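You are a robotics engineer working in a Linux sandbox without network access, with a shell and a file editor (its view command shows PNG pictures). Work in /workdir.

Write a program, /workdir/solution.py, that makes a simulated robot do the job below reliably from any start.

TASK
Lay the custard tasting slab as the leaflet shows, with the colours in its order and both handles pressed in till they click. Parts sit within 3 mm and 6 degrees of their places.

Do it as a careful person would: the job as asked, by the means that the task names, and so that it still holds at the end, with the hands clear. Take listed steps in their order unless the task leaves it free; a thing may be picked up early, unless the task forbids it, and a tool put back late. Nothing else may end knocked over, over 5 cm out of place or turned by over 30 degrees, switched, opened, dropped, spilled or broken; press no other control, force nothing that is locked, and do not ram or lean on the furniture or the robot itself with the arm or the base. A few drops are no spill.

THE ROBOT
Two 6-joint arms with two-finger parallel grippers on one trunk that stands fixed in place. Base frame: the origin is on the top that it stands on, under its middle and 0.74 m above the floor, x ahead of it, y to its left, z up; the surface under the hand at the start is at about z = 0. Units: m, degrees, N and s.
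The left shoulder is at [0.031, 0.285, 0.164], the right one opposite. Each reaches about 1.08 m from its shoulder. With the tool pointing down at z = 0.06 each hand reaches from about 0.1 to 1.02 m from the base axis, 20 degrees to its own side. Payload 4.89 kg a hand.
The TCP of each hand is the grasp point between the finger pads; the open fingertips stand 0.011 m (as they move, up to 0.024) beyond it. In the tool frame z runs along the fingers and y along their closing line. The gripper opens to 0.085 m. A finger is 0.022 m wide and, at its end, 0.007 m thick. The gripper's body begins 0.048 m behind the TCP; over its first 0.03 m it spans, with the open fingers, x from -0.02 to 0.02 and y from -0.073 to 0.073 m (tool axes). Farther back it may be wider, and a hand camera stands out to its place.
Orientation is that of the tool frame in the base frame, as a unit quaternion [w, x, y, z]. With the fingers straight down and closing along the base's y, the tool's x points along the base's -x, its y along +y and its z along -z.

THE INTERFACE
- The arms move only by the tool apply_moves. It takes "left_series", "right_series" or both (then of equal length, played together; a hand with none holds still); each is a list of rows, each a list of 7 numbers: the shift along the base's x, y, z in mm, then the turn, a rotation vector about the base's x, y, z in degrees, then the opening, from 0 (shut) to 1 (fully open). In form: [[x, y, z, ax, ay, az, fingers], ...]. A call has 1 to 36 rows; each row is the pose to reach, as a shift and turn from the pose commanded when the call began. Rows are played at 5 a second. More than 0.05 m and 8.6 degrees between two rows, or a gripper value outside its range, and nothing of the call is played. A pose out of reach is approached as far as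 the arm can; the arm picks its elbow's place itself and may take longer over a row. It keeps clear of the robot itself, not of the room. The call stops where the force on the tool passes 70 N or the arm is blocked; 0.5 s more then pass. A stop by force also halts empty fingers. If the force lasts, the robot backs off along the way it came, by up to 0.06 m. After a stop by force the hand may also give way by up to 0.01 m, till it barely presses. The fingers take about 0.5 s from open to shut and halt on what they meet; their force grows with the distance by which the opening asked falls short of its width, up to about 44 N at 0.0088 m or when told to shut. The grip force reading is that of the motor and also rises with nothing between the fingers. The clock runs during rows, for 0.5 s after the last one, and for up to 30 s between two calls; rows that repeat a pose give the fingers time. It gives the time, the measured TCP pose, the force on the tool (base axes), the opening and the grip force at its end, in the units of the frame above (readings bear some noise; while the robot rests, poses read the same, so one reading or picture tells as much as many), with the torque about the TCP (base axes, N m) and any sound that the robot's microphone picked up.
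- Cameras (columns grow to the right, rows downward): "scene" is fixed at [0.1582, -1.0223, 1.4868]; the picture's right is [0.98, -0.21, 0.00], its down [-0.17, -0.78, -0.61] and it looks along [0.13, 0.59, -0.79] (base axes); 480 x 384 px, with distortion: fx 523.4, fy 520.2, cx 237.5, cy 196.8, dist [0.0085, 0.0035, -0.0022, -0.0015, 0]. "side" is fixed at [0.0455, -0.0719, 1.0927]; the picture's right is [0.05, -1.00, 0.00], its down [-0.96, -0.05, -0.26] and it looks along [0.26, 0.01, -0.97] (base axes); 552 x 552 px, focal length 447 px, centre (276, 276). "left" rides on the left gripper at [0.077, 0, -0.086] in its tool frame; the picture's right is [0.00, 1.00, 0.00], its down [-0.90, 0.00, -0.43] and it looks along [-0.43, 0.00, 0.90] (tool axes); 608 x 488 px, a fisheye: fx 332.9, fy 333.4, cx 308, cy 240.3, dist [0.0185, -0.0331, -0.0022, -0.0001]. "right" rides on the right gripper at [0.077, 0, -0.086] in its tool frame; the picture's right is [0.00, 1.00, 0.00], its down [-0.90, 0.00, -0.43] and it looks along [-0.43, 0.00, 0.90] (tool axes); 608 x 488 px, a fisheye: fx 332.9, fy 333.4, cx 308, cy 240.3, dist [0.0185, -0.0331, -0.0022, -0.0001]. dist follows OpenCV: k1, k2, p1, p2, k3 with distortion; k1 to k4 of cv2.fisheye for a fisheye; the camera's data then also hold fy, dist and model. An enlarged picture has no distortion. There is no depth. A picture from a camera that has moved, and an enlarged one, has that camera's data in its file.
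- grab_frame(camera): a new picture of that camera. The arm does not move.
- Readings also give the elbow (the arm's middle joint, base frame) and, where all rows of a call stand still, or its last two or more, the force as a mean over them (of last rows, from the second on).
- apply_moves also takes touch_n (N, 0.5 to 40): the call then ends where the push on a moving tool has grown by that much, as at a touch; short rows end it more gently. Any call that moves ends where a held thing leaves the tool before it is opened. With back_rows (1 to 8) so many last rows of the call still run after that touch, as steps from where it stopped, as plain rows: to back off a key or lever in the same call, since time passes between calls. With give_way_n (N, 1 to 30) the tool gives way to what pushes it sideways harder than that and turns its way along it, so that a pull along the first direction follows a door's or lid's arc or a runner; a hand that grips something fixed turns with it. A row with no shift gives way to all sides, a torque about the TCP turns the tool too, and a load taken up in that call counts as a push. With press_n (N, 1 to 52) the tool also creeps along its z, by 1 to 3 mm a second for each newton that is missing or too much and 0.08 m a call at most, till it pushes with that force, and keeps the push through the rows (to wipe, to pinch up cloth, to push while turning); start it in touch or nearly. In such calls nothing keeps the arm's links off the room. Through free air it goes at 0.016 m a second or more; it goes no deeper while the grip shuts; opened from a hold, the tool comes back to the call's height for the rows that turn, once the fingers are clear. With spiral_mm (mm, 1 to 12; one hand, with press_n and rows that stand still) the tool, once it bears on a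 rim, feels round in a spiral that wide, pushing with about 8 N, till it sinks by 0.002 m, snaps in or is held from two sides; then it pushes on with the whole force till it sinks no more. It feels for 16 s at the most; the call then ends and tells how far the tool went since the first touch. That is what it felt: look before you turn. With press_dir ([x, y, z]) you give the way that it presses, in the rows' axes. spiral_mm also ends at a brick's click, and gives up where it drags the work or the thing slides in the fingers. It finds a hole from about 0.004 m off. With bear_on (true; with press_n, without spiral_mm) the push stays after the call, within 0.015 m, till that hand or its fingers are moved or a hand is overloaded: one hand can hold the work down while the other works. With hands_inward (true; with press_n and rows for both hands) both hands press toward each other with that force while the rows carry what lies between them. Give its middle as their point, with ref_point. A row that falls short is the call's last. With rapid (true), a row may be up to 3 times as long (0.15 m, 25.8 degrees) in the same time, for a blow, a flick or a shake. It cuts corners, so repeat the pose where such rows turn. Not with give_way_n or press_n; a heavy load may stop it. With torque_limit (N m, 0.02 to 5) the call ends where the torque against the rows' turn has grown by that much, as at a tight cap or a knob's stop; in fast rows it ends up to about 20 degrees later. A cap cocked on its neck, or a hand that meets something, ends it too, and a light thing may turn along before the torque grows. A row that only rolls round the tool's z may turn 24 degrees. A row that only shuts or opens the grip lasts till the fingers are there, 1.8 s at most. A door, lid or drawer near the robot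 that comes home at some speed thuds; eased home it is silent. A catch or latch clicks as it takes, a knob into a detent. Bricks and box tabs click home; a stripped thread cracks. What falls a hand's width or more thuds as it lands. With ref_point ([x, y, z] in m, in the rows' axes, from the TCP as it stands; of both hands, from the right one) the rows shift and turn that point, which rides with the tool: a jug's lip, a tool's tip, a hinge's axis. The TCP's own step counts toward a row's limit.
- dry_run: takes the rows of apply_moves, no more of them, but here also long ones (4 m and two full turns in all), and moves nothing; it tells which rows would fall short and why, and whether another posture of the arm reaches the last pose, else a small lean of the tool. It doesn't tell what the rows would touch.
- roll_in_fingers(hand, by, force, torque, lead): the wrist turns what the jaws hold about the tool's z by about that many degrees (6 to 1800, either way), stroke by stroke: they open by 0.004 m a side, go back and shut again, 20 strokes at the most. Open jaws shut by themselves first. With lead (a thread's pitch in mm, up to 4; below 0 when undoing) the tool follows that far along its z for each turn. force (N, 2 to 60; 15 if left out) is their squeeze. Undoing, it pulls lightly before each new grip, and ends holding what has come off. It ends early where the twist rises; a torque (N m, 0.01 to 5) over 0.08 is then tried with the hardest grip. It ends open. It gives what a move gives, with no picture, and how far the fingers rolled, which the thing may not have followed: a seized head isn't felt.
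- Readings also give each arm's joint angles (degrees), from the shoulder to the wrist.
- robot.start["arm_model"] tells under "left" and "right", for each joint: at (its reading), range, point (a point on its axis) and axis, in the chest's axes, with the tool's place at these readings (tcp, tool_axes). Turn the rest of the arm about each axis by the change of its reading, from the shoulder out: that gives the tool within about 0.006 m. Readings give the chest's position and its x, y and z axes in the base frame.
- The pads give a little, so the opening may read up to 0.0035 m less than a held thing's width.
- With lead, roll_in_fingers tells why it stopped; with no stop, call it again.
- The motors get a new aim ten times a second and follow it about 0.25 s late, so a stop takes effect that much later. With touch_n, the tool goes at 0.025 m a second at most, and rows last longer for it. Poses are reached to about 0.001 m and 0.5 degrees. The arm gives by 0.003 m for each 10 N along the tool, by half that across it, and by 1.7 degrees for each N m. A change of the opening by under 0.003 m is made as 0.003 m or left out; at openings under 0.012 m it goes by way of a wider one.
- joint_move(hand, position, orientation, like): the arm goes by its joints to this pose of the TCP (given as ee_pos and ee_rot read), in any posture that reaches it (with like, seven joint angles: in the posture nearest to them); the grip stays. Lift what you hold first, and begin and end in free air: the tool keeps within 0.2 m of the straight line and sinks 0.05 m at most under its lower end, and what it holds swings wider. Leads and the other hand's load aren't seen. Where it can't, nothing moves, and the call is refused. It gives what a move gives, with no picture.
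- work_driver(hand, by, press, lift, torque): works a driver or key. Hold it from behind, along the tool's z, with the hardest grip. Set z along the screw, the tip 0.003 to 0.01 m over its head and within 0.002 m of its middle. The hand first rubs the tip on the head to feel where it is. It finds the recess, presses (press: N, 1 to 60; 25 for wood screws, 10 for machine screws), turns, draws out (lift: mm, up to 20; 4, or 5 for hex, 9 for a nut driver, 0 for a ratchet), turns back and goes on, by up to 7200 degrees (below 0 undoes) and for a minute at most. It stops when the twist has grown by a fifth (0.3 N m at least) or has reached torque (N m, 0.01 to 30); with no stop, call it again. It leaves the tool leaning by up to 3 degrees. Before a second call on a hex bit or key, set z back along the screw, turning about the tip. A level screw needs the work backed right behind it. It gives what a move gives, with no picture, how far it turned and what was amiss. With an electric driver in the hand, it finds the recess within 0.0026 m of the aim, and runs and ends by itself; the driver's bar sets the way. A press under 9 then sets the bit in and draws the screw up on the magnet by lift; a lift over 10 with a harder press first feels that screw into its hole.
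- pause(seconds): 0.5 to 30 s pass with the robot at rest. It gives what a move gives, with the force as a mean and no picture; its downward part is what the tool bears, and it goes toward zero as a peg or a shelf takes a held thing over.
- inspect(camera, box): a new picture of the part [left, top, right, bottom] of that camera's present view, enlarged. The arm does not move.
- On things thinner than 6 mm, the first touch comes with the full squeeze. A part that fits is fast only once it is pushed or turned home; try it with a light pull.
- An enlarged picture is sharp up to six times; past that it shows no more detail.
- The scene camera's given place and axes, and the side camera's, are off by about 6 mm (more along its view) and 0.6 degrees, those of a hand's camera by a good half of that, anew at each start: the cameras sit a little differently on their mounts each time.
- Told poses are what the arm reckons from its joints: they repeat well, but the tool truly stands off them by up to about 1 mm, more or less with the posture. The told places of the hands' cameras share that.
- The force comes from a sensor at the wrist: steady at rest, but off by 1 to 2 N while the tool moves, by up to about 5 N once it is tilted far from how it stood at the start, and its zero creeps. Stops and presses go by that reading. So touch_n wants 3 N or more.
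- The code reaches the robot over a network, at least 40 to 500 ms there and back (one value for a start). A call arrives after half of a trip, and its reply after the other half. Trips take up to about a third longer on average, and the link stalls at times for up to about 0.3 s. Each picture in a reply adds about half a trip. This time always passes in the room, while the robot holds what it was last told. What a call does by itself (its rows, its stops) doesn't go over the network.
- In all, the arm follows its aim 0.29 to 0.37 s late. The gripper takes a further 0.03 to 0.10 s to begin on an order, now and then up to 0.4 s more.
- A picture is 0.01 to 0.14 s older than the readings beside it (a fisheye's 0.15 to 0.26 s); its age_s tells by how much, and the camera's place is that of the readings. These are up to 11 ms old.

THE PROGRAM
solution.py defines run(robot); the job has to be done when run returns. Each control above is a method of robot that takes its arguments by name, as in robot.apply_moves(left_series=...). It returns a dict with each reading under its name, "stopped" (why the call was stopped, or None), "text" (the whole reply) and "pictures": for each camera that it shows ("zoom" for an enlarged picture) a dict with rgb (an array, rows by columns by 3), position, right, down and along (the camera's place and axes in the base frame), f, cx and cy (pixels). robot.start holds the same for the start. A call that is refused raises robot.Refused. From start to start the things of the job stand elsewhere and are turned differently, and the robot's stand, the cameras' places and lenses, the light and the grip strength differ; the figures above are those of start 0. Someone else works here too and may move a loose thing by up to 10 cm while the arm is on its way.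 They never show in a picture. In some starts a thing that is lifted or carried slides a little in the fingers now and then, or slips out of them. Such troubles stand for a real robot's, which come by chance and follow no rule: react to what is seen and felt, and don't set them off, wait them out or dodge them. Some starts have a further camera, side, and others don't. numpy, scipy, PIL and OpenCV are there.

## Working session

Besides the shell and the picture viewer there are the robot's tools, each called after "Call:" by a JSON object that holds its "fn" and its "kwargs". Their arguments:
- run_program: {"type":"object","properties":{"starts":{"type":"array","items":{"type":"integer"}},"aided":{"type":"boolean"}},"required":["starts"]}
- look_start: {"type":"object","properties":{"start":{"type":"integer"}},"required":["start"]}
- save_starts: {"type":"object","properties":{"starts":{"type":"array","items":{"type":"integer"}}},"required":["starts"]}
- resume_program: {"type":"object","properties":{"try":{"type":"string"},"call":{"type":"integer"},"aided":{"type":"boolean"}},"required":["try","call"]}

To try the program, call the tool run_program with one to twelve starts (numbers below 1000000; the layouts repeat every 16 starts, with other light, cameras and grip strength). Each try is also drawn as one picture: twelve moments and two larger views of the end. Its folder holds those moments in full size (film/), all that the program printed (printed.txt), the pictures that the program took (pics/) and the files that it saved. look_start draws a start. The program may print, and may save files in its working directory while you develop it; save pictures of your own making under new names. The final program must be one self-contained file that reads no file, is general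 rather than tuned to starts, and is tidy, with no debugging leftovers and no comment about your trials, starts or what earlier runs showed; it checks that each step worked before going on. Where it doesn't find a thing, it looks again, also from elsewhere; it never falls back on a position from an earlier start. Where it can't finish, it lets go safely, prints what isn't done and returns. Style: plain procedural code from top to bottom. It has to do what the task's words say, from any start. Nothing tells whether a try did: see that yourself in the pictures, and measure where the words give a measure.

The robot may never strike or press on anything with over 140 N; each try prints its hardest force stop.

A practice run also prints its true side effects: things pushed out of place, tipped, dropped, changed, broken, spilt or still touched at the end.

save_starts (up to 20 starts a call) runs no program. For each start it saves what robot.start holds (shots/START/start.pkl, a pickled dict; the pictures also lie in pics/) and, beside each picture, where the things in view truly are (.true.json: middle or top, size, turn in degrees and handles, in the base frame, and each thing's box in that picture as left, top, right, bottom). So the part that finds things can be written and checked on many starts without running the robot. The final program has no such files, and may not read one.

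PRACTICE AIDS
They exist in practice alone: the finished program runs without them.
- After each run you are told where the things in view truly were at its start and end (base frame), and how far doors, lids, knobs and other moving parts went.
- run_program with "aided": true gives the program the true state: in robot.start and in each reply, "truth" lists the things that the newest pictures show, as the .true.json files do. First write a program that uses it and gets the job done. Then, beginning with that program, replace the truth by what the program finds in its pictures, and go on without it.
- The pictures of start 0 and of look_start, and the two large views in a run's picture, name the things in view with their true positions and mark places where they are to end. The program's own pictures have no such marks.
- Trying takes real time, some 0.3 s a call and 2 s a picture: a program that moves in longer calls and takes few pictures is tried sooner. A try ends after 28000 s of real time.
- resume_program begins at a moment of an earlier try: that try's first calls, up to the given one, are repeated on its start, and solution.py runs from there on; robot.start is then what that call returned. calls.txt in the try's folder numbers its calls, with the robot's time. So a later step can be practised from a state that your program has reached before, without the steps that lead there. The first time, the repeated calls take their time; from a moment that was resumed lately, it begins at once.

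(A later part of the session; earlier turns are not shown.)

```bash
cd /workdir && cat src/j_task.py
```

```text
# ---------------------------------------------------------------- picking, passing and placing

HOVER = 0.026
ATTEMPTS = 10


def take_hold(hand, thing, grip):
    """Shuts the fingers on the thing, which they centre between them."""
    set_fingers(hand, 0)
    dev_log('grip', hand, thing.shape.name, opening(hand), grip.width, state.reply[hand + '_contact_force'])  # dev
    if not has_hold(hand, grip.width):
        set_fingers(hand, openings(grip)[1])
        raise Mishap(f'the fingers missed the {thing.shape.name}')
    offset = apply(inverse(tool(hand)) @ thing.pose, grip.point) - apply(inverse(grip.pose), grip.point)
    state.holds[hand] = Record(**{**vars(grip), 'pose': grip.pose @ pose(-offset * (1, 0, 1)), 'thing': thing})


def release(hand, gap):
    del state.holds[hand]
    set_fingers(hand, gap)


def pick(plan, thing):
    """Stops with the fingertips just over the thing, checks its pose there and takes it."""
    hand, grip = plan.hand, plan.grip
    backed = thing.pose @ grip.pose @ shift(z=-BACK_OFF)
    over = shift(z=max(apply(inverse(grip.pose), thing.shape.corners)[:, 2].min() - fingertip(plan.gap) - 4 * MM, -BACK_OFF))
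    make_room(hand, [thing.pose @ grip.pose, backed])
    travel(hand, risen(backed, gripper(FULL_GAP)))
    state.gaps[hand] = plan.gap
    try:
        glide(hand, backed)
        approach(hand, thing.pose @ grip.pose @ over)
        view = look(hand, middle(thing), thing.shape.radius + 0.02)
        T, support = max((fit(thing, [view], thing.pose, springs((loose, loose, 0.6), (1.5, 1.5, loose)), reaches)
                          for loose, reaches in ((1.5, (3,)), (5, (9, 3)))), key=lambda result: result[1])
        dev_log('pregrasp', thing.shape.name, support, *difference(thing.pose @ pose(grip.point), T @ pose(grip.point)))  # dev
        dev_views('pre', [view], [thing], T)  # dev
        if support < 0.68 or np.linalg.norm(apply(T, grip.point) - apply(thing.pose, grip.point)) > 4 * MM:
            raise Mishap(f'the {thing.shape.name} is not where it was')
        thing.pose = T
        settle(hand, T @ grip.pose @ over)
        approach(hand, T @ grip.pose)
        if grip.shallow:
            set_fingers(hand, grip.width + 4 * MM)
            glide(hand, tool(hand) @ shift(z=5 * MM), 0.002, touch_n=3.5)
        dev_log('at', *difference(T @ grip.pose, tool(hand)), state.reply[hand + '_contact_force'], state.reply['stopped'] is not None)  # dev
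        take_hold(hand, thing, grip)
    except Mishap:
        lose(thing)
        raise
    withdraw(hand)


def measure_hold(hand, views, T):
    """Finds how the thing sits in the fingers, with the tool at T in the views."""
    hold = state.holds[hand]
    guess = T @ inverse(hold.pose)
    rod = guess[:3, :3] @ hold.rod
    looseness = np.linalg.inv(springs((3, 0.6, 3), (1, 5, 1), T[:3, :3]))
    looseness[3:, 3:] += np.outer(rod, rod) * np.radians(12) ** 2

    def attempt(roll, pitch=0, slide=(0, 0, 0), wider=1):
        moved = pose(hold.point) @ turn(hold.rod, roll) @ turn(hold.pose[:3, 1], pitch) @ pose(hold.pose[:3, :3] @ slide - hold.point)
        return fit(hold.thing, views, guess @ moved, np.linalg.inv(wider ** 2 * looseness), (4 * wider, 2 * wider), hold.point)

    found, support = max((attempt(roll) for roll in ((0, -20, 20) if rod.any() else (0,))), key=lambda result: result[1])
    dev_log('hold', hold.thing.shape.name, support, *difference(inverse(T) @ guess @ pose(hold.point), inverse(T) @ found @ pose(hold.point)))  # dev
    if support < 0.75:
        others = [attempt(rng.normal(0, 25), rng.normal(0, 15), rng.normal(0, (5, 0, 5)) * MM, 2) for _ in range(8)]
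        found, support = max([(found, support + 0.05), *others], key=lambda result: result[1])
        dev_log('hold again', support, *difference(inverse(T) @ guess @ pose(hold.point), inverse(T) @ found @ pose(hold.point)))  # dev
    dev_views('hold', views, [hold.thing, state.slab], found)  # dev
    if support < 0.5:
        raise Mishap(f'the {hold.thing.shape.name} was not made out in the hand')
    hold.pose = inverse(found) @ T
    hold.thing.pose = tool(hand) @ inverse(hold.pose)


def hand_over(giver, plan, there):
    taker, hold = OTHER[giver], state.holds[giver]
    thing = hold.thing
    make_room(giver, [plan.pose @ hold.pose])
    travel(giver, plan.pose @ hold.pose)
    travel(taker, thing.pose @ plan.grip.pose @ shift(z=-0.1))
    measure_hold(giver, [look(hand, middle(thing), thing.shape.radius + 0.015) for hand in HANDS], tool(giver))
    plan = handing_over(giver, hold, thing, there, near=plan.grip)
    if plan is None:
        raise Mishap(f'the {thing.shape.name} has shifted in the hand')
    state.gaps[taker] = openings(plan.grip)[0]
    glide(taker, thing.pose @ plan.grip.pose @ shift(z=-0.07))
    approach(taker, thing.pose @ plan.grip.pose)
    take_hold(taker, thing, plan.grip)
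    release(giver, openings(hold)[1])
    glide(giver, tool(giver) @ shift(z=-0.1), 0.012)


def watch(hand, thing, spot, poses):
    """Brings the other hand to where it sees the thing and its place from the side, clear of these poses of the working hand."""
    points = np.vstack([apply(thing.pose, thing.shape.skin[::20]), spot + lathe((0.01, 0), sides=4)])
    own, arms = (tool(hand) @ CAMERA)[:3, 3] - spot, {hand: present(hand, loaded=False)}

    def drawback(line):
        unseen = hidden(Record(pose=pose(spot + 0.3 * line), arms=arms), points, thing).mean()
        return (((angle(line, Z) - 55) / 25) ** 2 + ((angle(line, own) - 85) / 50) ** 2 + 3 * unseen
                + 8 * max(0, 0.6 - abs(line @ tool(hand)[:3, 1])) ** 2)

    others = list(filter(None, [present(hand)] + [reach(hand, T, FULL_GAP) for T in poses]))
    travel(OTHER[hand], viewpoint(OTHER[hand], spot + 0.02 * Z, 0.3, drawback, others))


def look_at_place(hand, spot):
    """Both hands' views of a place on the slab, and the correction from the first hand's frame to the slab's."""
    views = [look(h, spot + 0.02 * Z, 0.085) for h in (hand, OTHER[hand])]
    return views, [register(view, spot) for view in views][0]


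def check_laid(job, views):
    """Measures a laid thing, and takes it as not laid if it is out of its place."""
    thing = job.thing
    seat = min(seats(job), key=lambda goal: angle(goal[:3, 0], thing.pose[:3, 0]))
    guesses = [thing.pose] + [seat @ turn(Z, yaw) for yaw in ((0, -15, 15, 180) if job.shape is SPOON else (0,))]
    results = [fit(thing, views, guess, springs(1.5, (3, 3, 8)), (4, 2)) for guess in guesses]
    thing.pose, support = max(results, key=lambda result: result[1] - 0.04 * (angle(result[0][:3, 0], thing.pose[:3, 0]) > 90))
    distance = np.linalg.norm(middle(thing) - apply(seat, job.shape.middle))
    degrees = angle(thing.pose[:3, 2], seat[:3, 2]) if job.yaws is ALL_ROUND else np.linalg.norm(difference(thing.pose, seat)[1])
    dev_log('verify', thing.shape.name, [f[1] for f in results], distance, degrees, *difference(seat, thing.pose))  # dev
    thing.laid = job.shape is HANDLE or (support > 0.55 and distance < 2.6 * MM and degrees < 4.6)
    if not thing.laid and support <= 0.55:
        lose(thing)


def lower(hand, T, forces):
    """Lowers what the hand holds to a pose, a little harder after each touch; tells whether it got there."""
    for force in forces:
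        glide(hand, pose(T[:3, 3] * (0, 0, 1) + tool(hand)[:3, 3] * (1, 1, 0) - 4 * MM * Z, tool(hand)[:3, :3]), 0.003, touch_n=force)
        dev_log('lower', force, *difference(T, tool(hand)), state.reply[hand + '_contact_force'], state.reply['stopped'] is not None, state.clicks)  # dev
        if tool(hand)[2, 3] < T[2, 3] + 2 * MM:
            return True
    return False


def insert(hand, T):
    """Lowers what the hand holds into its place, trying again a little to each side if it lands on the rim."""
    sideways = unit(T[:3, 1] * (1, 1, 0))
    for along, across in ((0, 0), (1.3, 0), (-1.3, 0), (0, 1.3), (0, -1.3), (2.6, 0), (-2.6, 0)):
        settle(hand, pose((along * cross(sideways, Z) + across * sideways + 20 * Z) * MM) @ T)
        if lower(hand, T, (4, 7, 10)):
            return True
    return False


def place(hand, job, plan):
    hold, goal = state.holds[hand], plan.goal
    thing, spot = hold.thing, apply(state.slab.pose, job.place[:3, 3] * (1, 1, 0))
    hover = shift(z=HOVER) @ goal
    make_room(hand, [goal @ hold.pose])
    travel(hand, risen(hover @ hold.pose, present(hand).boxes))
    approach(hand, hover @ hold.pose)
    backed = goal @ hold.pose @ shift(z=-BACK_OFF)
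    watch(hand, thing, spot, [goal @ hold.pose, backed, risen(backed, gripper(FULL_GAP))])
    for _ in range(3):
        views, correction = look_at_place(hand, spot)
        before = hold.pose
        measure_hold(hand, views, correction @ tool(hand))
        offset, rotation = difference(goal @ before, goal @ hold.pose)
        if np.linalg.norm(offset) < 3 * MM and np.linalg.norm(rotation) < 3:
            break
        if access(hand, goal @ hold.pose, hold, scene_round(spot, thing)) is None:
            raise Mishap(f'the {thing.shape.name} has shifted in the hand')
        approach(hand, inverse(correction) @ hover @ hold.pose)
    T = inverse(correction) @ goal @ hold.pose
    state.clicks = 0
    if not insert(hand, T):
        raise Mishap(f'the {thing.shape.name} does not go into its place')
    if job.shape is HANDLE:
        for force in (16, 24, 34):
            if not state.clicks or tool(hand)[2, 3] > T[2, 3] + 0.7 * MM and force < 30:
                lower(hand, T, [force])
        if not state.clicks:
            raise Mishap('the handle did not click')
    thing.pose = correction @ thing.pose
    release(hand, plan.gap)
    withdraw(hand)
    set_fingers(hand, FULL_GAP)
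    thing.laid = True
    views, _ = look_at_place(hand, spot)
    check_laid(job, views)
    dev_views('done', views, [thing, state.slab])  # dev
    if not thing.laid:
        raise Mishap(f'the {thing.shape.name} does not sit right')


def carry(hand, job):
    """Sets down what the hand holds, or passes it to the other hand if that can do it better."""
    hold = state.holds[hand]
    there = destination(hold.thing, job)
    direct = placing(hand, hold, there)
    passed = None if direct and direct.cost < HANDING_OVER + 0.5 else handing_over(hand, hold, hold.thing, there)
    dev_log('carry', hand, direct and direct.cost, passed and passed.cost)  # dev
    if passed and (direct is None or passed.cost < direct.cost):
        hand_over(hand, passed, there)
    elif direct:
        place(hand, job, direct)
    else:
        put_aside(hand)
        raise Mishap(f'the {hold.thing.shape.name} cannot be laid as it is held')


def put_aside(hand):
    """Sets what the hand holds on a free part of the table, in a way that it can rest."""
    hold, points = state.holds[hand], surroundings()
    thing = hold.thing
    ways = [(leaning(T @ hold.pose), T) for rest in thing.shape.rests for T in (rest, rest @ turn(Z, 180))]
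    resting = min([*ways, (5, DOWN @ inverse(hold.pose))], key=lambda way: way[0])[1]
    resting = shift(*-apply(resting, thing.shape.middle)[:2], -apply(resting, thing.shape.corners)[:, 2].min()) @ resting
    spots = block(np.arange(0.14, 0.6, 0.02), np.arange(-0.42, 0.56, 0.02), [0])
    crowding = 0.03 * np.linalg.norm(spots - middle(thing), axis=1) - np.minimum(cKDTree(points[:, :2]).query(spots[:, :2])[0], 0.09)
    downs = [pose(spot) @ turn(Z, yaw) @ resting @ hold.pose for spot in spots[np.argsort(crowding)[:60]] for yaw in range(0, 360, 45)]
    for T in downs:
        arms = [reach(hand, shift(z=z) @ T, FULL_GAP) for z in (0, 0.12)]
        if all(arm and arm_room(arm, points) > 0 and abs(arm.joints[5]) < 100 for arm in arms):
            make_room(hand, [T])
            travel(hand, shift(z=0.12) @ T)
            break
    glide(hand, shift(z=-tool(hand)[2, 3]) @ tool(hand), 0.004, touch_n=4)
    release(hand, openings(hold)[0])
    lose(thing)
    withdraw(hand)


def fetch(job):
    """Picks up a thing for the job; one that already lies at its place comes first."""
    things = [thing for thing in state.things if thing.shape is job.shape and not thing.laid]
    if job.thing is not None:
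        things = [job.thing]
    if all(thing.pose is None for thing in things):
        search(things)
    known = [thing for thing in things if thing.pose is not None]
    for thing in sorted(known, key=lambda thing: np.linalg.norm(middle(thing) - seats(job)[0, :3, 3]) - 20 * middle(thing)[2]):
        plan = plan_pick(thing, job)
        dev_log('plan', thing.shape.name, middle(thing), plan and (plan.hand, plan.cost, plan.grip.point, plan.gap, angle((thing.pose @ plan.grip.pose)[:3, 2], -Z)))  # dev
        if plan:
            job.thing = thing
            return pick(plan, thing)
    for thing in known:
        lose(thing)
    raise Mishap(f'no grip on the {job.shape.name} is free')


def clear_away():
    """After a mishap, brings both hands up into free air."""
    for hand in sorted(HANDS, key=lambda hand: hand in state.holds):
        if underside(tool(hand), present(hand).boxes) < TRANSIT - 0.01 or arms_apart(present(hand), present(OTHER[hand])) < 0.015:
            if hand not in state.holds and state.gaps[hand] == 0:
                set_fingers(hand, 0.02)
            withdraw(hand)


def lay(job):
    """Gets one part into its place, trying again after a mishap."""
    mishaps = 0
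    while job.thing is None or not job.thing.laid:
        try:
            if mishaps:
                clear_away()
            if state.slab.doubted:
                find_slab(next(hand for hand in HANDS if hand not in state.holds))
            if state.holds:
                carry(next(iter(state.holds)), job)
            else:
                fetch(job)
        except Mishap as mishap:
            mishaps += 1
            print(f'{job.name}: {mishap}')
            dev_log('MISHAP', job.name, mishap)  # dev
            if mishaps == ATTEMPTS:
                raise


# ---------------------------------------------------------------- the job

def list_jobs(order):
    """The leaflet's steps, one entry for each part."""
    rows = [*((HANDLE, x, 0, 36, (0, 180)) for x in HANDLE_XS),
            *((POTS[flavour], x, POT_Y, -8, ALL_ROUND) for flavour, x in zip(order, POT_XS)),
            *((LID, x, POT_Y, 22, ALL_ROUND) for x in POT_XS),
            *((TAGS[flavour], x, SLOT_Y, -9, (0, 180)) for flavour, x in zip(order, POT_XS)),
            (SHAKER, 0, BACK_Y, -8.4, ALL_ROUND), *((SPOON, x, BACK_Y, 38.2, (0,)) for x in SPOON_XS)]
    return [Record(name=f'{form.name} at {x} mm', shape=form, place=shift(x * MM, y * MM, z * MM), yaws=yaws, thing=None)
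            for form, x, y, z, yaws in rows]


def add_things(forms):
    things = [Record(shape=form, pose=None, laid=False, last_place=None) for form in forms]
    state.things += things
    return things


def get_bearings():
    """Finds the slab, the leaflet, the walls and the parts, and gives the order of the flavours."""
    state.slab, state.leaflet, *posts = add_things([SLAB, LEAFLET, POST, POST])
    for post, hand in zip(posts, HANDS):
        post.pose = pose(shoulder(hand) * (1, 1, 0))
    for hand in HANDS:
        park(hand)
    order = read_leaflet('right')
    find_slab('right')
    beside = state.slab.pose[:3, 3] + 0.34 * Y * [[1], [-1]]
    survey('right', beside[1], 0.2, add_things([BOARDS['right'], *[HANDLE] * 2, *[SPOON] * 4, *TAGS.values()]))
    find_slab('left')
    view = look_from('left', np.array([0.4, 0.42, 0]), 0.4, 0.48)
    edges = (table_edge([view], np.linspace((0.45, 0.3, 0), (0.45, 0.58, 0), 12), X) - 0.04,
             table_edge([view], np.linspace((0.2, 0.45, 0), (0.55, 0.45, 0), 12), Y))
    state.walls = np.maximum(state.walls, edges)
    dev_log('walls', edges)  # dev
    survey('left', beside[0], 0.2, add_things([BOARDS['left'], *POTS.values(), *[LID] * 4, SHAKER]))
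    dev_log('missing', [thing.shape.name for thing in state.things if thing.pose is None])  # dev
    return order


def inspect_slab(jobs):
    """Looks over the finished slab from both ends, to see that no part has been disturbed."""
    for hand in HANDS:
        spot = state.slab.pose[:3, 3] + 0.08 * SIDE[hand] * Y
        near = [job for job in jobs if job.shape.kind != 'pot' and (middle(job.thing) - state.slab.pose[:3, 3])[1] * SIDE[hand] > 0]
        views = [look_from(hand, spot + 0.02 * Z, 0.125, 0.27, 40, azimuth * SIDE[hand]) for azimuth in (180, 110, 50)]
        for view in views:
            register(view, spot)
        for job in near:
            check_laid(job, views)
        dev_views('final', views, state.things)  # dev


def run(robot):
    vars(state).update(robot=robot, reply=robot.start, things=[], holds={}, white={}, clicks=0, walls=np.array([0.63, 0.6]),
                       mount={hand: np.eye(4) for hand in HANDS}, gaps={hand: FULL_GAP for hand in HANDS})
    jobs = list_jobs(FLAVOURS)
    try:
        jobs = list_jobs(get_bearings())
        for job in jobs:
            dev_log('JOB', job.name)  # dev
            lay(job)
        inspect_slab(jobs)
        for job in jobs:
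            lay(job)
    except Mishap as mishap:
        print(f'Stopping: {mishap}')
    try:
        clear_away()
        for hand in list(state.holds):
            put_aside(hand)
        for hand in HANDS:
            park(hand)
    except Mishap as mishap:
        print(f'The hands could not be put away: {mishap}')
    undone = [job.name for job in jobs if job.thing is None or not job.thing.laid]
    print('Not done: ' + ', '.join(undone) if undone else 'The slab is laid.')
```

```bash
cd /workdir && cat src/d_vision.py src/e_search.py
```

```text
# ---------------------------------------------------------------- fitting shapes to pictures

STEPS = 20


def make_view(hand, picture, arms):
    """An enlarged picture with its camera, and both arms as they stood."""
    told = pose(picture['position'], np.array([picture['right'], picture['down'], picture['along']]).T)
    light = cv2.GaussianBlur((picture['rgb'].astype(np.float32) / 255) ** 2.2, (0, 0), 0.7)
    return Record(hand=hand, told=told, pose=told @ state.mount[hand], f=picture['f'], light=light, arms=arms, maps={},
                  centre=np.array([picture['cx'], picture['cy']]) - 0.5)


def project(view, points):
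    local = (points - view.pose[:3, 3]) @ view.pose[:3, :3]
    return local[..., :2] / np.maximum(local[..., 2:], 0.01) * view.f + view.centre


def sample(image, pixels, border=cv2.BORDER_CONSTANT):
    """The image at rows of pixels; not a number outside it."""
    return cv2.remap(image, np.float32(pixels), None, cv2.INTER_LINEAR, borderMode=border, borderValue=(np.nan,) * 4)


def crossings(points, eye, planes, firsts):
    """Where the lines from the points (0) to the eye (1) enter and leave each convex solid."""
    depth = points @ planes[:, :3].T + planes[:, 3]
    rate = depth - (planes[:, :3] @ eye + planes[:, 3]) + 1e-12
    at = depth / rate
    return (np.maximum.reduceat(np.where(rate > 0, at, -9), firsts, axis=1),
            np.minimum.reduceat(np.where(rate < 0, at, 9), firsts, axis=1))


def hidden(view, points, thing):
    """Which points the arms and the other things hide."""
    eye, result = view.pose[:3, 3], np.zeros(len(points), bool)
    rays = unit(points - eye)
    for arm in view.arms.values():
        a, b = apply(inverse(arm.pose), points)[:, None], apply(inverse(arm.pose), eye)
        margin = 0.8 * arm.boxes[:, 6:] + MM / 2
        near, far = (arm.boxes[:, :3] - margin - a) / (b - a), (arm.boxes[:, 3:6] + margin - a) / (b - a)
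        enter, leave = np.minimum(near, far).max(2), np.maximum(near, far).min(2)
        result |= ((leave > np.maximum(enter, 0)) & (enter < 0.8)).any(1)
        depths = np.clip(rays @ (arm.balls - eye).T, 0, np.linalg.norm(points - eye, axis=1)[:, None])
        result |= (np.linalg.norm(eye + depths[..., None] * rays[:, None] - arm.balls, axis=2) < 0.06).any(1)
    for other in state.things:
        if other is not thing and other.pose is not None:
            near = np.linalg.norm(np.cross(apply(other.pose, other.shape.middle) - eye, rays), axis=1) < other.shape.radius
            if near.any():
                back = inverse(other.pose)
                enter, leave = crossings(apply(back, points[near]), apply(back, eye), other.shape.planes, other.shape.firsts)
                result[near] |= (leave > np.maximum(enter, 0.008)).any(1)
    return result


def outline(view, thing, T):
    """Points along the thing's visible outlines, with their outward normals in the picture and their colours."""
    form, eye = thing.shape, view.pose[:3, 3]
    scale = np.linalg.norm(apply(T, form.middle) - eye) / view.f
    spacing = max(4, (form.radius / 30) / scale)
    points, normals, owners = [], [], []
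    for index, (vertices, _) in enumerate(form.pieces):
        world = apply(T, vertices)
        pixels = project(view, world)
        loop = cv2.convexHull(np.float32(pixels), returnPoints=False)[:, 0]
        loop = np.append(loop, loop[0])
        sides = np.diff(pixels[loop], axis=0)
        run = np.append(0, np.cumsum(np.hypot(*sides.T) + 1e-9))
        at = np.arange(min(spacing, run[-1]) / 2, run[-1], spacing)[:400]
        side = np.searchsorted(run, at) - 1
        share = ((at - run[side]) / (run[side + 1] - run[side]))[:, None]
        points.append(world[loop[side]] * (1 - share) + world[loop[side + 1]] * share)
        normals.append(unit(sides[side, ::-1] * (1, -1)))
        owners.append(np.full(len(at), index))
    points, normals, owners = np.vstack(points), np.vstack(normals), np.concatenate(owners)
    colours = np.array([colour for _, colour in form.pieces])
    solids = colours[:len(form.firsts)]
    beside = points + 0.3 * MM * normals @ view.pose[:3, :2].T
    enter, leave = crossings(apply(inverse(T), beside), apply(inverse(T), eye), form.planes, form.firsts)
    covered = (leave > enter) & ((colours[owners, None] == solids) | ((leave > 0.008) & (solids != 'glass')))
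    shown = ~covered.any(1)
    shown[shown] = ~hidden(view, points[shown], thing)
    return points[shown], normals[shown], colours[owners[shown]]


def edge_profiles(view, thing, T, reach):
    """Lines across the thing's outlines: their points, directions and steps, and along each the marks of an edge."""
    points, normals, colours = outline(view, thing, T)
    pixels = project(view, points)
    inside = ((pixels > 3) & (pixels < np.array(view.light.shape[1::-1]) - 4)).all(1)
    if not inside.any():
        return None
    points, normals, colours, pixels = points[inside], normals[inside], colours[inside], pixels[inside]
    scale = (points - view.pose[:3, 3]) @ view.pose[:3, 2] / view.f
    step = np.maximum(max(reach / STEPS, MM / 8) / scale, 0.5)[:, None, None]
    lines = pixels[:, None] + np.arange(-STEPS - 6, STEPS + 7)[:, None] * step * normals[:, None]
    along = normals[:, None, ::-1] * (1, -1) * 1.5
    light = sum(sample(view.light, lines + k * along, cv2.BORDER_REPLICATE) for k in (-1, 0, 1)) / 3
    rise = light[:, 8:-4] - light[:, 4:-8]
    change = rise / (cv2.blur(light, (13, 1))[:, 6:-6] + 0.01)
    shade = change.mean(2)
    contrast = np.sqrt(shade ** 2 + 6 * ((change - shade[..., None]) ** 2).sum(2))
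    score = contrast / (contrast + 0.3) * ((colours != 'dark')[:, None] | (shade > 0))
    for colour in set(colours) & set(TINTS) - {'dark', 'marble', 'paper'}:
        chance = cv2.blur(sample(colour_map(view, colour), lines[colours == colour], cv2.BORDER_REPLICATE), (5, 1))
        drop = np.clip(chance[:, 2:-10] - chance[:, 10:-2], -0.2, 0.5)
        score[colours == colour] *= 0.8 + 0.4 * drop if colour in ('steel', 'glass') else 0.35 + 1.3 * drop
    across = np.c_[normals, -(normals * (pixels - view.centre)).sum(1) / view.f] @ view.pose[:3, :3].T
    return points, across, step.ravel() * scale, score, np.linalg.norm(rise, axis=2)


def all_profiles(views, thing, T, reach):
    found = [profiles for profiles in (edge_profiles(view, thing, T, reach) for view in views) if profiles]
    return [np.concatenate(column) for column in zip(*found)] if sum(len(f[0]) for f in found) >= 12 else None


def nearest_edges(steps, score, rise, reach):
    """For each line, the offset of its likeliest edge and that edge's score."""
    places, row = np.arange(-STEPS, STEPS + 1), np.arange(len(score))
    best = np.argmax(score * np.exp(-0.7 * (places / np.maximum(reach / steps, 4)[:, None]) ** 2), axis=1).clip(4, 2 * STEPS - 4)
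    steepest = np.argmax(rise[row[:, None], best[:, None] + np.arange(-3, 4)], axis=1) - 3
    sharp = np.abs(steepest) < 3
    before, top, after = (np.where(sharp, rise[row, best + steepest + k], score[row, best + k]) for k in (-1, 0, 1))
    between = np.clip((before - after) / (before - 2 * top + after - 1e-9), -1, 1) / 2
    return (places[best] + steepest * sharp + between) * steps, score[row, best]


def boldest_step(rows, steps, score, reach, stiffness, pull):
    """The change of pose that puts the most edge under the outlines, found by narrowing random trials."""
    mean, spread = np.zeros(6), np.linalg.inv(stiffness + rows.T @ rows / len(rows) * 12 / reach ** 2)
    padded, row = np.pad(score, ((0, 0), (1, 1))), np.arange(len(rows))
    for _ in range(10):
        trials = np.vstack([mean, np.zeros(6), rng.multivariate_normal(mean, spread, 200, method='eigh')])
        places = np.clip(trials @ rows.T / steps + STEPS + 1.5, 0, 2 * STEPS + 2).astype(int)
        merit = padded[row, places].mean(1) - 0.004 * ((trials - pull) @ stiffness * (trials - pull)).sum(1)
        best = trials[np.argsort(-merit)[:16]]
        mean, spread = best.mean(0), 0.3 * spread + 0.7 * np.cov(best.T)
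    return best[0]


def robust_step(rows, offsets, score, reach, stiffness, pull):
    """The change of the unknowns that best explains the edges' offsets, against a spring toward pull."""
    step, trust = np.zeros(rows.shape[1]), np.clip(score / 0.3, 0, 1) ** 2
    for spread in reach * np.array([0.8, 0.5, 0.35, 0.25]):
        weights = trust / (1 + ((offsets - rows @ step) / max(spread, 0.4 * MM)) ** 2) ** 2 / (0.8 * MM) ** 2
        step = np.linalg.solve((rows.T * weights) @ rows + stiffness, (rows.T * weights) @ offsets + stiffness @ pull)
    return step


def springs(millimetres, degrees, axes=np.eye(3)):
    """The stiffness of a belief in a pose that is unsure by so much along and about the axes."""
    both = np.kron(np.eye(2), axes)
    return both @ np.diag(np.r_[np.ones(3) * millimetres * MM, np.ones(3) * np.radians(degrees)] ** -2.0) @ both.T


def fit(thing, views, guess, stiffness, reaches=(6, 3), pivot=None):
    """The pose near the guess at which the thing's outlines lie on the pictures' edges, and the share of them that do."""
    T, pivot = guess, shift(*(thing.shape.middle if pivot is None else pivot))
    for turn_number, reach in enumerate(np.array([*reaches, 1.5, 1]) * MM):
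        profiles = all_profiles(views, thing, T, reach)
        if profiles is None:
            return guess, 0.0
        points, across, steps, score, rise = profiles
        rows = np.c_[across, np.cross(points - (T @ pivot)[:3, 3], across)]
        offset, rotation = difference(T @ pivot, guess @ pivot)
        pull = np.r_[offset, np.radians(rotation)]
        if turn_number < len(reaches):
            step = boldest_step(rows, steps, score, reach, stiffness, pull)
        else:
            offsets, score = nearest_edges(steps, score, rise, reach)
            step = robust_step(rows, offsets, score, reach, stiffness, pull)
        T = displaced(T @ pivot, step[:3], np.degrees(step[3:])) @ inverse(pivot)
    return T, float(np.mean((np.abs(offsets - rows @ step) < np.maximum(0.6 * MM, 2.5 * steps)) * np.clip(score / 0.3, 0, 1)))


def best_fit(thing, views, guesses, *settings):
    return max((fit(thing, views, guess, *settings) for guess in guesses), key=lambda result: result[1])


def calibrate(hand, views, slab):
    """Fits the camera's place on the hand and the slab's pose together; gives the share of outlines that agree."""
    stiffness = np.zeros((12, 12))
    stiffness[:6, :6], stiffness[6:, 6:] = springs((50, 50, 0.5), (0.1, 0.1, 20)), springs(5, 0.6)
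    for reach in np.array([8, 5, 3, 2, 1.3, 1]) * MM:
        found = []
        for view in views:
            profiles = all_profiles([view], slab, slab.pose, 1.5 * reach)
            if profiles is None:
                return 0.0
            (points, across), axes = profiles[:2], view.pose[:3, :3]
            found.append(np.c_[across, np.cross(points - slab.pose[:3, 3], across), -across @ axes,
                               -np.cross(points - view.pose[:3, 3], across) @ axes, np.transpose(nearest_edges(*profiles[2:], reach))])
        found = np.vstack(found)
        offset, rotation = difference(state.mount[hand], np.eye(4))
        pull = np.r_[0, 0, SLAB_TOP * MM - slab.pose[2, 3], cross(slab.pose[:3, 2], Z), offset, np.radians(rotation)]
        step = robust_step(found[:, :12], found[:, 12], found[:, 13], reach, stiffness, pull)
        slab.pose = displaced(slab.pose, step[:3], np.degrees(step[3:6]))
        state.mount[hand] = state.mount[hand] @ displaced(np.eye(4), step[6:9], np.degrees(step[9:]))
        for view in views:
            view.pose = view.told @ state.mount[hand]
    return float(np.mean(np.abs(found[:, 12]) < 0.6 * MM))


# ---------------------------------------------------------------- finding things by their colours
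# A tint is the mean and the spread of three mixes of log red, green and blue against the marble: warmth, purple, level.

MIXES = np.float32([[0.5, 0, -0.5], [0.64, -1, 0.36], [0, 1, 0]])
TINTS = {'wood': ((0.54, 0.04, -1.0), (0.13, 0.045, 0.65)), 'table': ((-0.06, -0.37, -0.85), (0.12, 0.07, 0.65)),
         'marble': ((0, 0, -0.1), (0.07, 0.03, 0.45)), 'dark': ((0.21, 0.09, -2.5), (0.1, 0.04, 0.45)),
         'paper': ((0.2, -0.01, -0.6), (0.1, 0.04, 0.5)), 'gold': ((1.2, -0.3, -1.2), (0.35, 0.11, 0.9)),
         'custard': ((1.28, -0.17, -1.2), (0.28, 0.17, 0.7)), 'yellow': ((0.93, -0.32, -0.5), (0.17, 0.09, 0.65)),
         'brown': ((0.66, 0.21, -2.05), (0.24, 0.065, 0.6)), 'pink': ((0.53, 1.1, -1.7), (0.15, 0.32, 0.7)),
         'green': ((0.55, -0.77, -0.85), (0.15, 0.17, 0.6)), 'blue': ((-0.3, 0, -2.0), (0.35, 0.1, 0.5)),
         'steel': ((0, 0.01, -0.5), (0.19, 0.06, 0.9)), 'glass': ((0.04, -0.07, -0.4), (0.16, 0.08, 0.75))}
LOOK_ALIKE = ({'gold', 'custard'}, {'gold', 'yellow'}, {'marble', 'steel', 'glass'}, {'paper', 'steel', 'glass'},
              {'blue', 'steel'}, {'blue', 'dark'}, {'wood', 'dark'}, {'wood', 'paper'})
UNSEEN = 0.18
ON_TABLE = springs((20, 20, 0.5), (0.1, 0.1, 10))


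def colour_map(view, colour):
    """For each pixel, the chance that it shows the colour."""
    if not view.maps:
        features, likely = cv2.split((np.log(view.light + 0.003) - np.float32(state.white[view.hand])) @ MIXES.T), {}
        for name, (means, spreads) in TINTS.items():
            off = sum(((feature - mean) / spread) ** 2 for feature, mean, spread in zip(features, means, spreads))
            likely[name] = (1 + off / 8) ** -5.5 * ((3 if name in ('wood', 'table') else 1) / float(np.prod(spreads)))
        for name in TINTS:
            rivals = sum(likely[other] for other in TINTS if other == name or not any({name, other} <= a for a in LOOK_ALIKE))
            view.maps[name] = np.uint8(255 * likely[name] / (rivals + 0.02))
    return view.maps[colour] / np.float32(255)


def painted(view, solids):
    """The pixels that convex solids cover."""
    mask = np.zeros(view.light.shape[:2], np.uint8)
    for vertices in solids:
        if ((vertices - view.pose[:3, 3]) @ view.pose[:3, 2] > 0.01).all():
            cv2.fillConvexPoly(mask, cv2.convexHull(np.int32(project(view, vertices).round())), 1)
    return cv2.dilate(mask, np.ones((3, 3))) > 0


def colour_clues(view, thing):
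    """The maps of the thing's colours outside the fingers and the known things.

    Dull colours take on the table's green, so for them any small patch that stands out from it counts a little.
    """
    arm = view.arms[view.hand]
    known = [(apply(other.pose, vertices), colour) for other in state.things if other is not thing and other.pose is not None
             for vertices, colour in other.shape.pieces]
    explained = painted(view, np.split(box_points(arm.pose, arm.boxes[:8])[0], 8)
                        + [vertices for vertices, colour in known if colour not in ('marble', 'wood', 'fixture')])
    bare = ~painted(view, [vertices for vertices, colour in known if colour in ('marble', 'wood')])
    foreign = (1 - colour_map(view, 'table')) * cv2.erode(np.uint8(bare), np.ones((5, 5))) * (thing.last_place is not None)
    clues, around = {}, (int(0.12 / view.pose[2, 3] * view.f),) * 2
    for colour in thing.shape.probes:
        dull = colour in ('brown', 'blue', 'steel')
        chance = np.maximum(colour_map(view, colour), 0.65 * foreign * dull)
        chance = cv2.GaussianBlur(np.where(explained, np.float32(UNSEEN), chance), (0, 0), 1.5)
        clues[colour] = np.maximum(chance - cv2.blur(chance, around), 0) if dull else chance
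    return clues


def colour_score(form, views, clues, poses):
    """For each pose, how well the pictures show the shape's colours there."""
    scores = []
    for colour, (points, normals) in form.probes.items():
        found = weight = 0
        for view, maps in zip(views, clues):
            local = np.float32(inverse(view.pose) @ poses)
            axes, origin = local[:, :3, :3], local[:, :3, 3:]
            seen = axes @ np.float32(points.T) + origin
            pixels = (seen[:, :2] / np.maximum(seen[:, 2:], 0.01) * view.f).transpose(0, 2, 1) + view.centre
            facing = np.maximum(0, -unit((origin * axes).sum(1)) @ np.float32(normals.T))
            values = sample(maps[colour], pixels)
            facing = np.where(np.isnan(values), 0.3 * facing, facing)
            found, weight = found + (facing * np.nan_to_num(values, nan=UNSEEN)).sum(1), weight + facing.sum(1)
        scores.append((found + UNSEEN / 5) / (weight + 0.2))
    return np.sqrt(scores[0] * np.mean(scores, axis=0))


def random_turns(spreads, count):
    return Rotation.from_rotvec(rng.normal(size=(count, 3)) * spreads, degrees=True).as_matrix()


def lowest(form, poses):
    return (poses[:, 2, :3] @ form.corners.T).min(1) + poses[:, 2, 3]


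def random_poses(form, view, clue, rest, count):
    """Resting poses that put some point of the shape on some pixel of its main colour."""
    chances = np.float64(clue.ravel() * (clue.ravel() > 0.45)) + 1e-9
    rows, columns = np.unravel_index(rng.choice(clue.size, count, p=chances / chances.sum()), clue.shape)
    rays = np.c_[(np.c_[columns, rows] - view.centre) / view.f, np.ones(count)] @ view.pose[:3, :3].T
    loose, poses = form.loose, np.tile(np.eye(4), (count, 1, 1))
    poses[:, :3, :3] = random_turns((0, 0, 999), count) @ random_turns((6 * loose, 6 * loose, 0), count) @ rest[:3, :3]
    points = next(iter(form.probes.values()))[0]
    anchors = np.einsum('nij,nj->ni', poses[:, :3, :3], points[rng.integers(len(points), size=count)])
    heights = anchors[:, 2] - lowest(form, poses) + loose * rng.choice([0, 9, 9, 14, 20], count) * MM
    poses[:, :3, 3] = view.pose[:3, 3] + rays * ((heights - view.pose[2, 3]) / np.minimum(rays[:, 2], -0.1))[:, None] - anchors
    return poses


def oddness(form, poses, rest):
    """A penalty for floating, sunk and tilted poses, and for those off the table."""
    middles = poses[:, :3] @ np.append(form.middle, 1)
    return (40 * np.maximum(0, np.abs(lowest(form, poses) - 0.024) - 0.026) + 0.6 * (1 - poses[:, 2, :3] @ rest[2, :3])
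            + (np.abs(middles[:, :2] - (0.41, 0.04)) > (0.3, 0.66)).any(1))


def best_distinct(form, poses, scores, count, spacing):
    """The indices of the best poses, of which no two put the shape in nearly the same place."""
    order = np.argsort(-scores)
    marks = poses[order, :3] @ np.c_[[form.middle, form.middle + Z * form.radius / 2], [1, 1]].T
    chosen = []
    while len(order) and len(chosen) < count:
        chosen.append(order[0])
        apart = np.abs(marks - marks[0]).max((1, 2)) > spacing
        order, marks = order[apart], marks[apart]
    return chosen


def likely_poses(form, views, clues, count):
    """For each way of resting, up to so many poses at which the shape's colours show in the pictures."""
    found = []
    for rest in form.rests:
        poses = np.vstack([random_poses(form, view, next(iter(maps.values())), rest, 6000 // len(views))
                           for view, maps in zip(views, clues)])
        scores = colour_score(form, views, clues, poses) - oddness(form, poses, rest)
        poses = poses[best_distinct(form, poses, scores, 8 * count, form.radius / 4)]
        for step in np.geomspace(0.12, 0.012, 18):
            trials = np.repeat(poses, 10, axis=0)
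            freedom = (np.arange(len(trials)) % 10 > 0)[:, None] * step
            middles = trials[:, :3] @ np.append(form.middle, 1)
            middles += rng.normal(size=middles.shape) * freedom * (1, 1, form.loose) * form.radius * 0.7
            trials[:, :3, :3] = random_turns(freedom * (form.loose, form.loose, 1) * 60, len(trials)) @ trials[:, :3, :3]
            trials[:, :3, 3] = middles - trials[:, :3, :3] @ form.middle
            scores = (colour_score(form, views, clues, trials) - oddness(form, trials, rest)).reshape(-1, 10)
            poses = trials[np.arange(len(poses)) * 10 + scores.argmax(1)]
        scores = scores.max(1)
        found += [poses[i] for i in best_distinct(form, poses, scores, count, form.radius / 3) if scores[i] > 0.22]
    return found


def sightings(thing, views, T):
    """In how many of the views most of the thing shows."""
    points = apply(T, thing.shape.corners)
    inside = [(np.abs(project(view, points) - view.light.shape[0] / 2) < view.light.shape[0] / 2).all(1) for view in views]
    return sum(np.mean(some & ~hidden(view, points, thing)) > 0.45 for view, some in zip(views, inside))


def clashes(form, T):
    """Whether a known part already fills much of that place."""
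    skins = [apply(other.pose, other.shape.skin) for other in state.things if other.pose is not None and other.shape.loose]
    return bool(skins) and np.mean(cKDTree(np.vstack(skins)).query(apply(T, form.skin))[0] < 3 * MM) > 0.3


def print_upward(views, T):
    """A tag's pose, turned over if its print shows in the lower half."""
    band = block(np.arange(-14, 14, 0.5), [0], np.arange(4, 12, 0.5))
    busy = np.zeros(2)
    for view, half in itertools.product(views, range(2)):
        facing = unit(view.pose[:3, 3] - T[:3, 3]) @ T[:3, 1]
        points = apply(T, (band * (1, 1, 1 - 2 * half) + (0, 1.5 * np.sign(facing), 18)) * MM)
        level = np.log(sample(view.light, project(view, points).reshape(56, 16, 2), cv2.BORDER_REPLICATE).mean(2) + 0.003)
        busy[half] += facing ** 2 * np.median(np.abs(level[2:] + level[:-2] - 2 * level[1:-1]))
    dev_log('print', busy[1] / busy[0])  # dev
    return T @ shift(z=0.036) @ turn(Y, 180) if busy[1] > 1.15 * busy[0] else T


def find(things, views):
    """Looks in the views for things of one shape and gives poses to those that it finds."""
    thing, form = things[0], things[0].shape
    clues, found = [colour_clues(view, thing) for view in views], []
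    guesses = likely_poses(form, views, clues, len(things) + 2)
    for guess in guesses if form.loose else guesses + [T @ turn(Z, 180) for T in guesses]:
        T, support = fit(thing, views, guess, *((springs(5, 12), (8, 3)) if form.loose else (ON_TABLE, (40, 24, 8) if form is not SLAB else (24, 8))))
        if form is SPOON and 0.55 < support < 0.8:
            T, support = best_fit(thing, views, [T @ turn(Z, roll) for roll in (0, -35, 35, -70, 70)], springs(2, 8), (3,))
        colour = colour_score(form, views, clues, T[None])[0]
        if support > (0.7 if form.loose else 0.55) and colour > 0.28 and sightings(thing, views, T) >= min(2, len(views)):
            found.append((support * (1 + colour), T))
    for _, T in sorted(found, key=lambda entry: -entry[0]):
        missing = [thing for thing in things if thing.pose is None]
        if missing and not (form.loose and clashes(form, T)):
            missing[0].pose = print_upward(views, T) if form.kind == 'tag' else T


def take_white(hand, views, slab):
    """Takes the marble, or while the slab is not found the palest pixels, as that camera's white."""
    if slab.pose is None:
        light = views[0].light[::4, ::4].reshape(-1, 3)
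        light = light[np.argsort(light.min(1))][int(0.9 * len(light)):int(0.97 * len(light))]
    else:
        points, normals = SLAB.probes['marble']
        points = apply(slab.pose, points[normals[:, 2] > 0.9])
        light = np.vstack([sample(view.light, project(view, points)[None])[0] for view in views])
        light = light[light.max(1) <= max(0.93, np.nanpercentile(light.max(1), 15))]
    state.white[hand] = np.log(np.median(light, axis=0) + 0.003)
    for view in views:
        view.maps.clear()


def table_edge(views, starts, outward):
    """How far outward the table's green is seen to go, from these starting points."""
    grid = starts[:, None] + np.arange(0, 0.4, 0.005)[:, None] * outward
    chances = np.array([sample(colour_map(view, 'table'), project(view, grid)) for view in views])
    green = cv2.blur(np.nan_to_num(chances).max(0), (5, 1)) > 0.5
    return np.percentile([line[np.flatnonzero(row).max(initial=0)] @ outward for line, row in zip(grid, green)], 70)


def find_leaflet(leaflet, view):
    """The paper takes the colour of the light, so it is found by its edges alone."""
    guesses = [shift(x, y) @ turn(Z, -90) for x in np.arange(0.44, 0.65, 0.04) for y in np.arange(-0.2, 0.25, 0.04)]
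    found = []
    for guess in guesses:
        if sightings(leaflet, [view], guess):
            T, support = fit(leaflet, [view], guess, springs((20, 20, 3), (0.5, 0.5, 3)), (30, 8))
            shown = (np.abs(project(view, apply(T, LEAFLET.skin)) - view.light.shape[0] / 2) < view.light.shape[0] / 2).all(1)
            found.append((support * shown.mean(), T))
    merit, T = max(found, key=lambda entry: entry[0], default=(0, None))
    leaflet.pose = T if merit > 0.7 else None


def read_order(view, leaflet):
    """The flavours from left to right, as the leaflet's two pictures of the tags show them; None if they are unclear."""
    patch = block(np.arange(-4, 5), np.arange(-3, 4), [0])
    shown = np.zeros((4, 3))
    for place, height in itertools.product(range(4), (42.7, 143.1)):
        points = apply(SHEET, patch + (-37.5 + 20.5 * place, height - 4.3 * place, 0)) * MM
        light = sample(view.light, project(view, apply(leaflet.pose, points))[None], cv2.BORDER_REPLICATE)[0]
        shown[place] += MIXES @ np.log(np.median(light, axis=0) + 0.003)
    tints = np.array([TINTS[flavour][0] for flavour in FLAVOURS])
    likeness = (shown - shown.mean(0)) / shown.std(0) @ ((tints - tints.mean(0)) / tints.std(0)).T / 12
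    order = linear_sum_assignment(-likeness)[1]
    dev_log('leaflet', likeness[range(4), order].sum(), order, leaflet.pose[:3, 3])  # dev
    return [FLAVOURS[i] for i in order] if likeness[range(4), order].sum() > 0.8 else None
```

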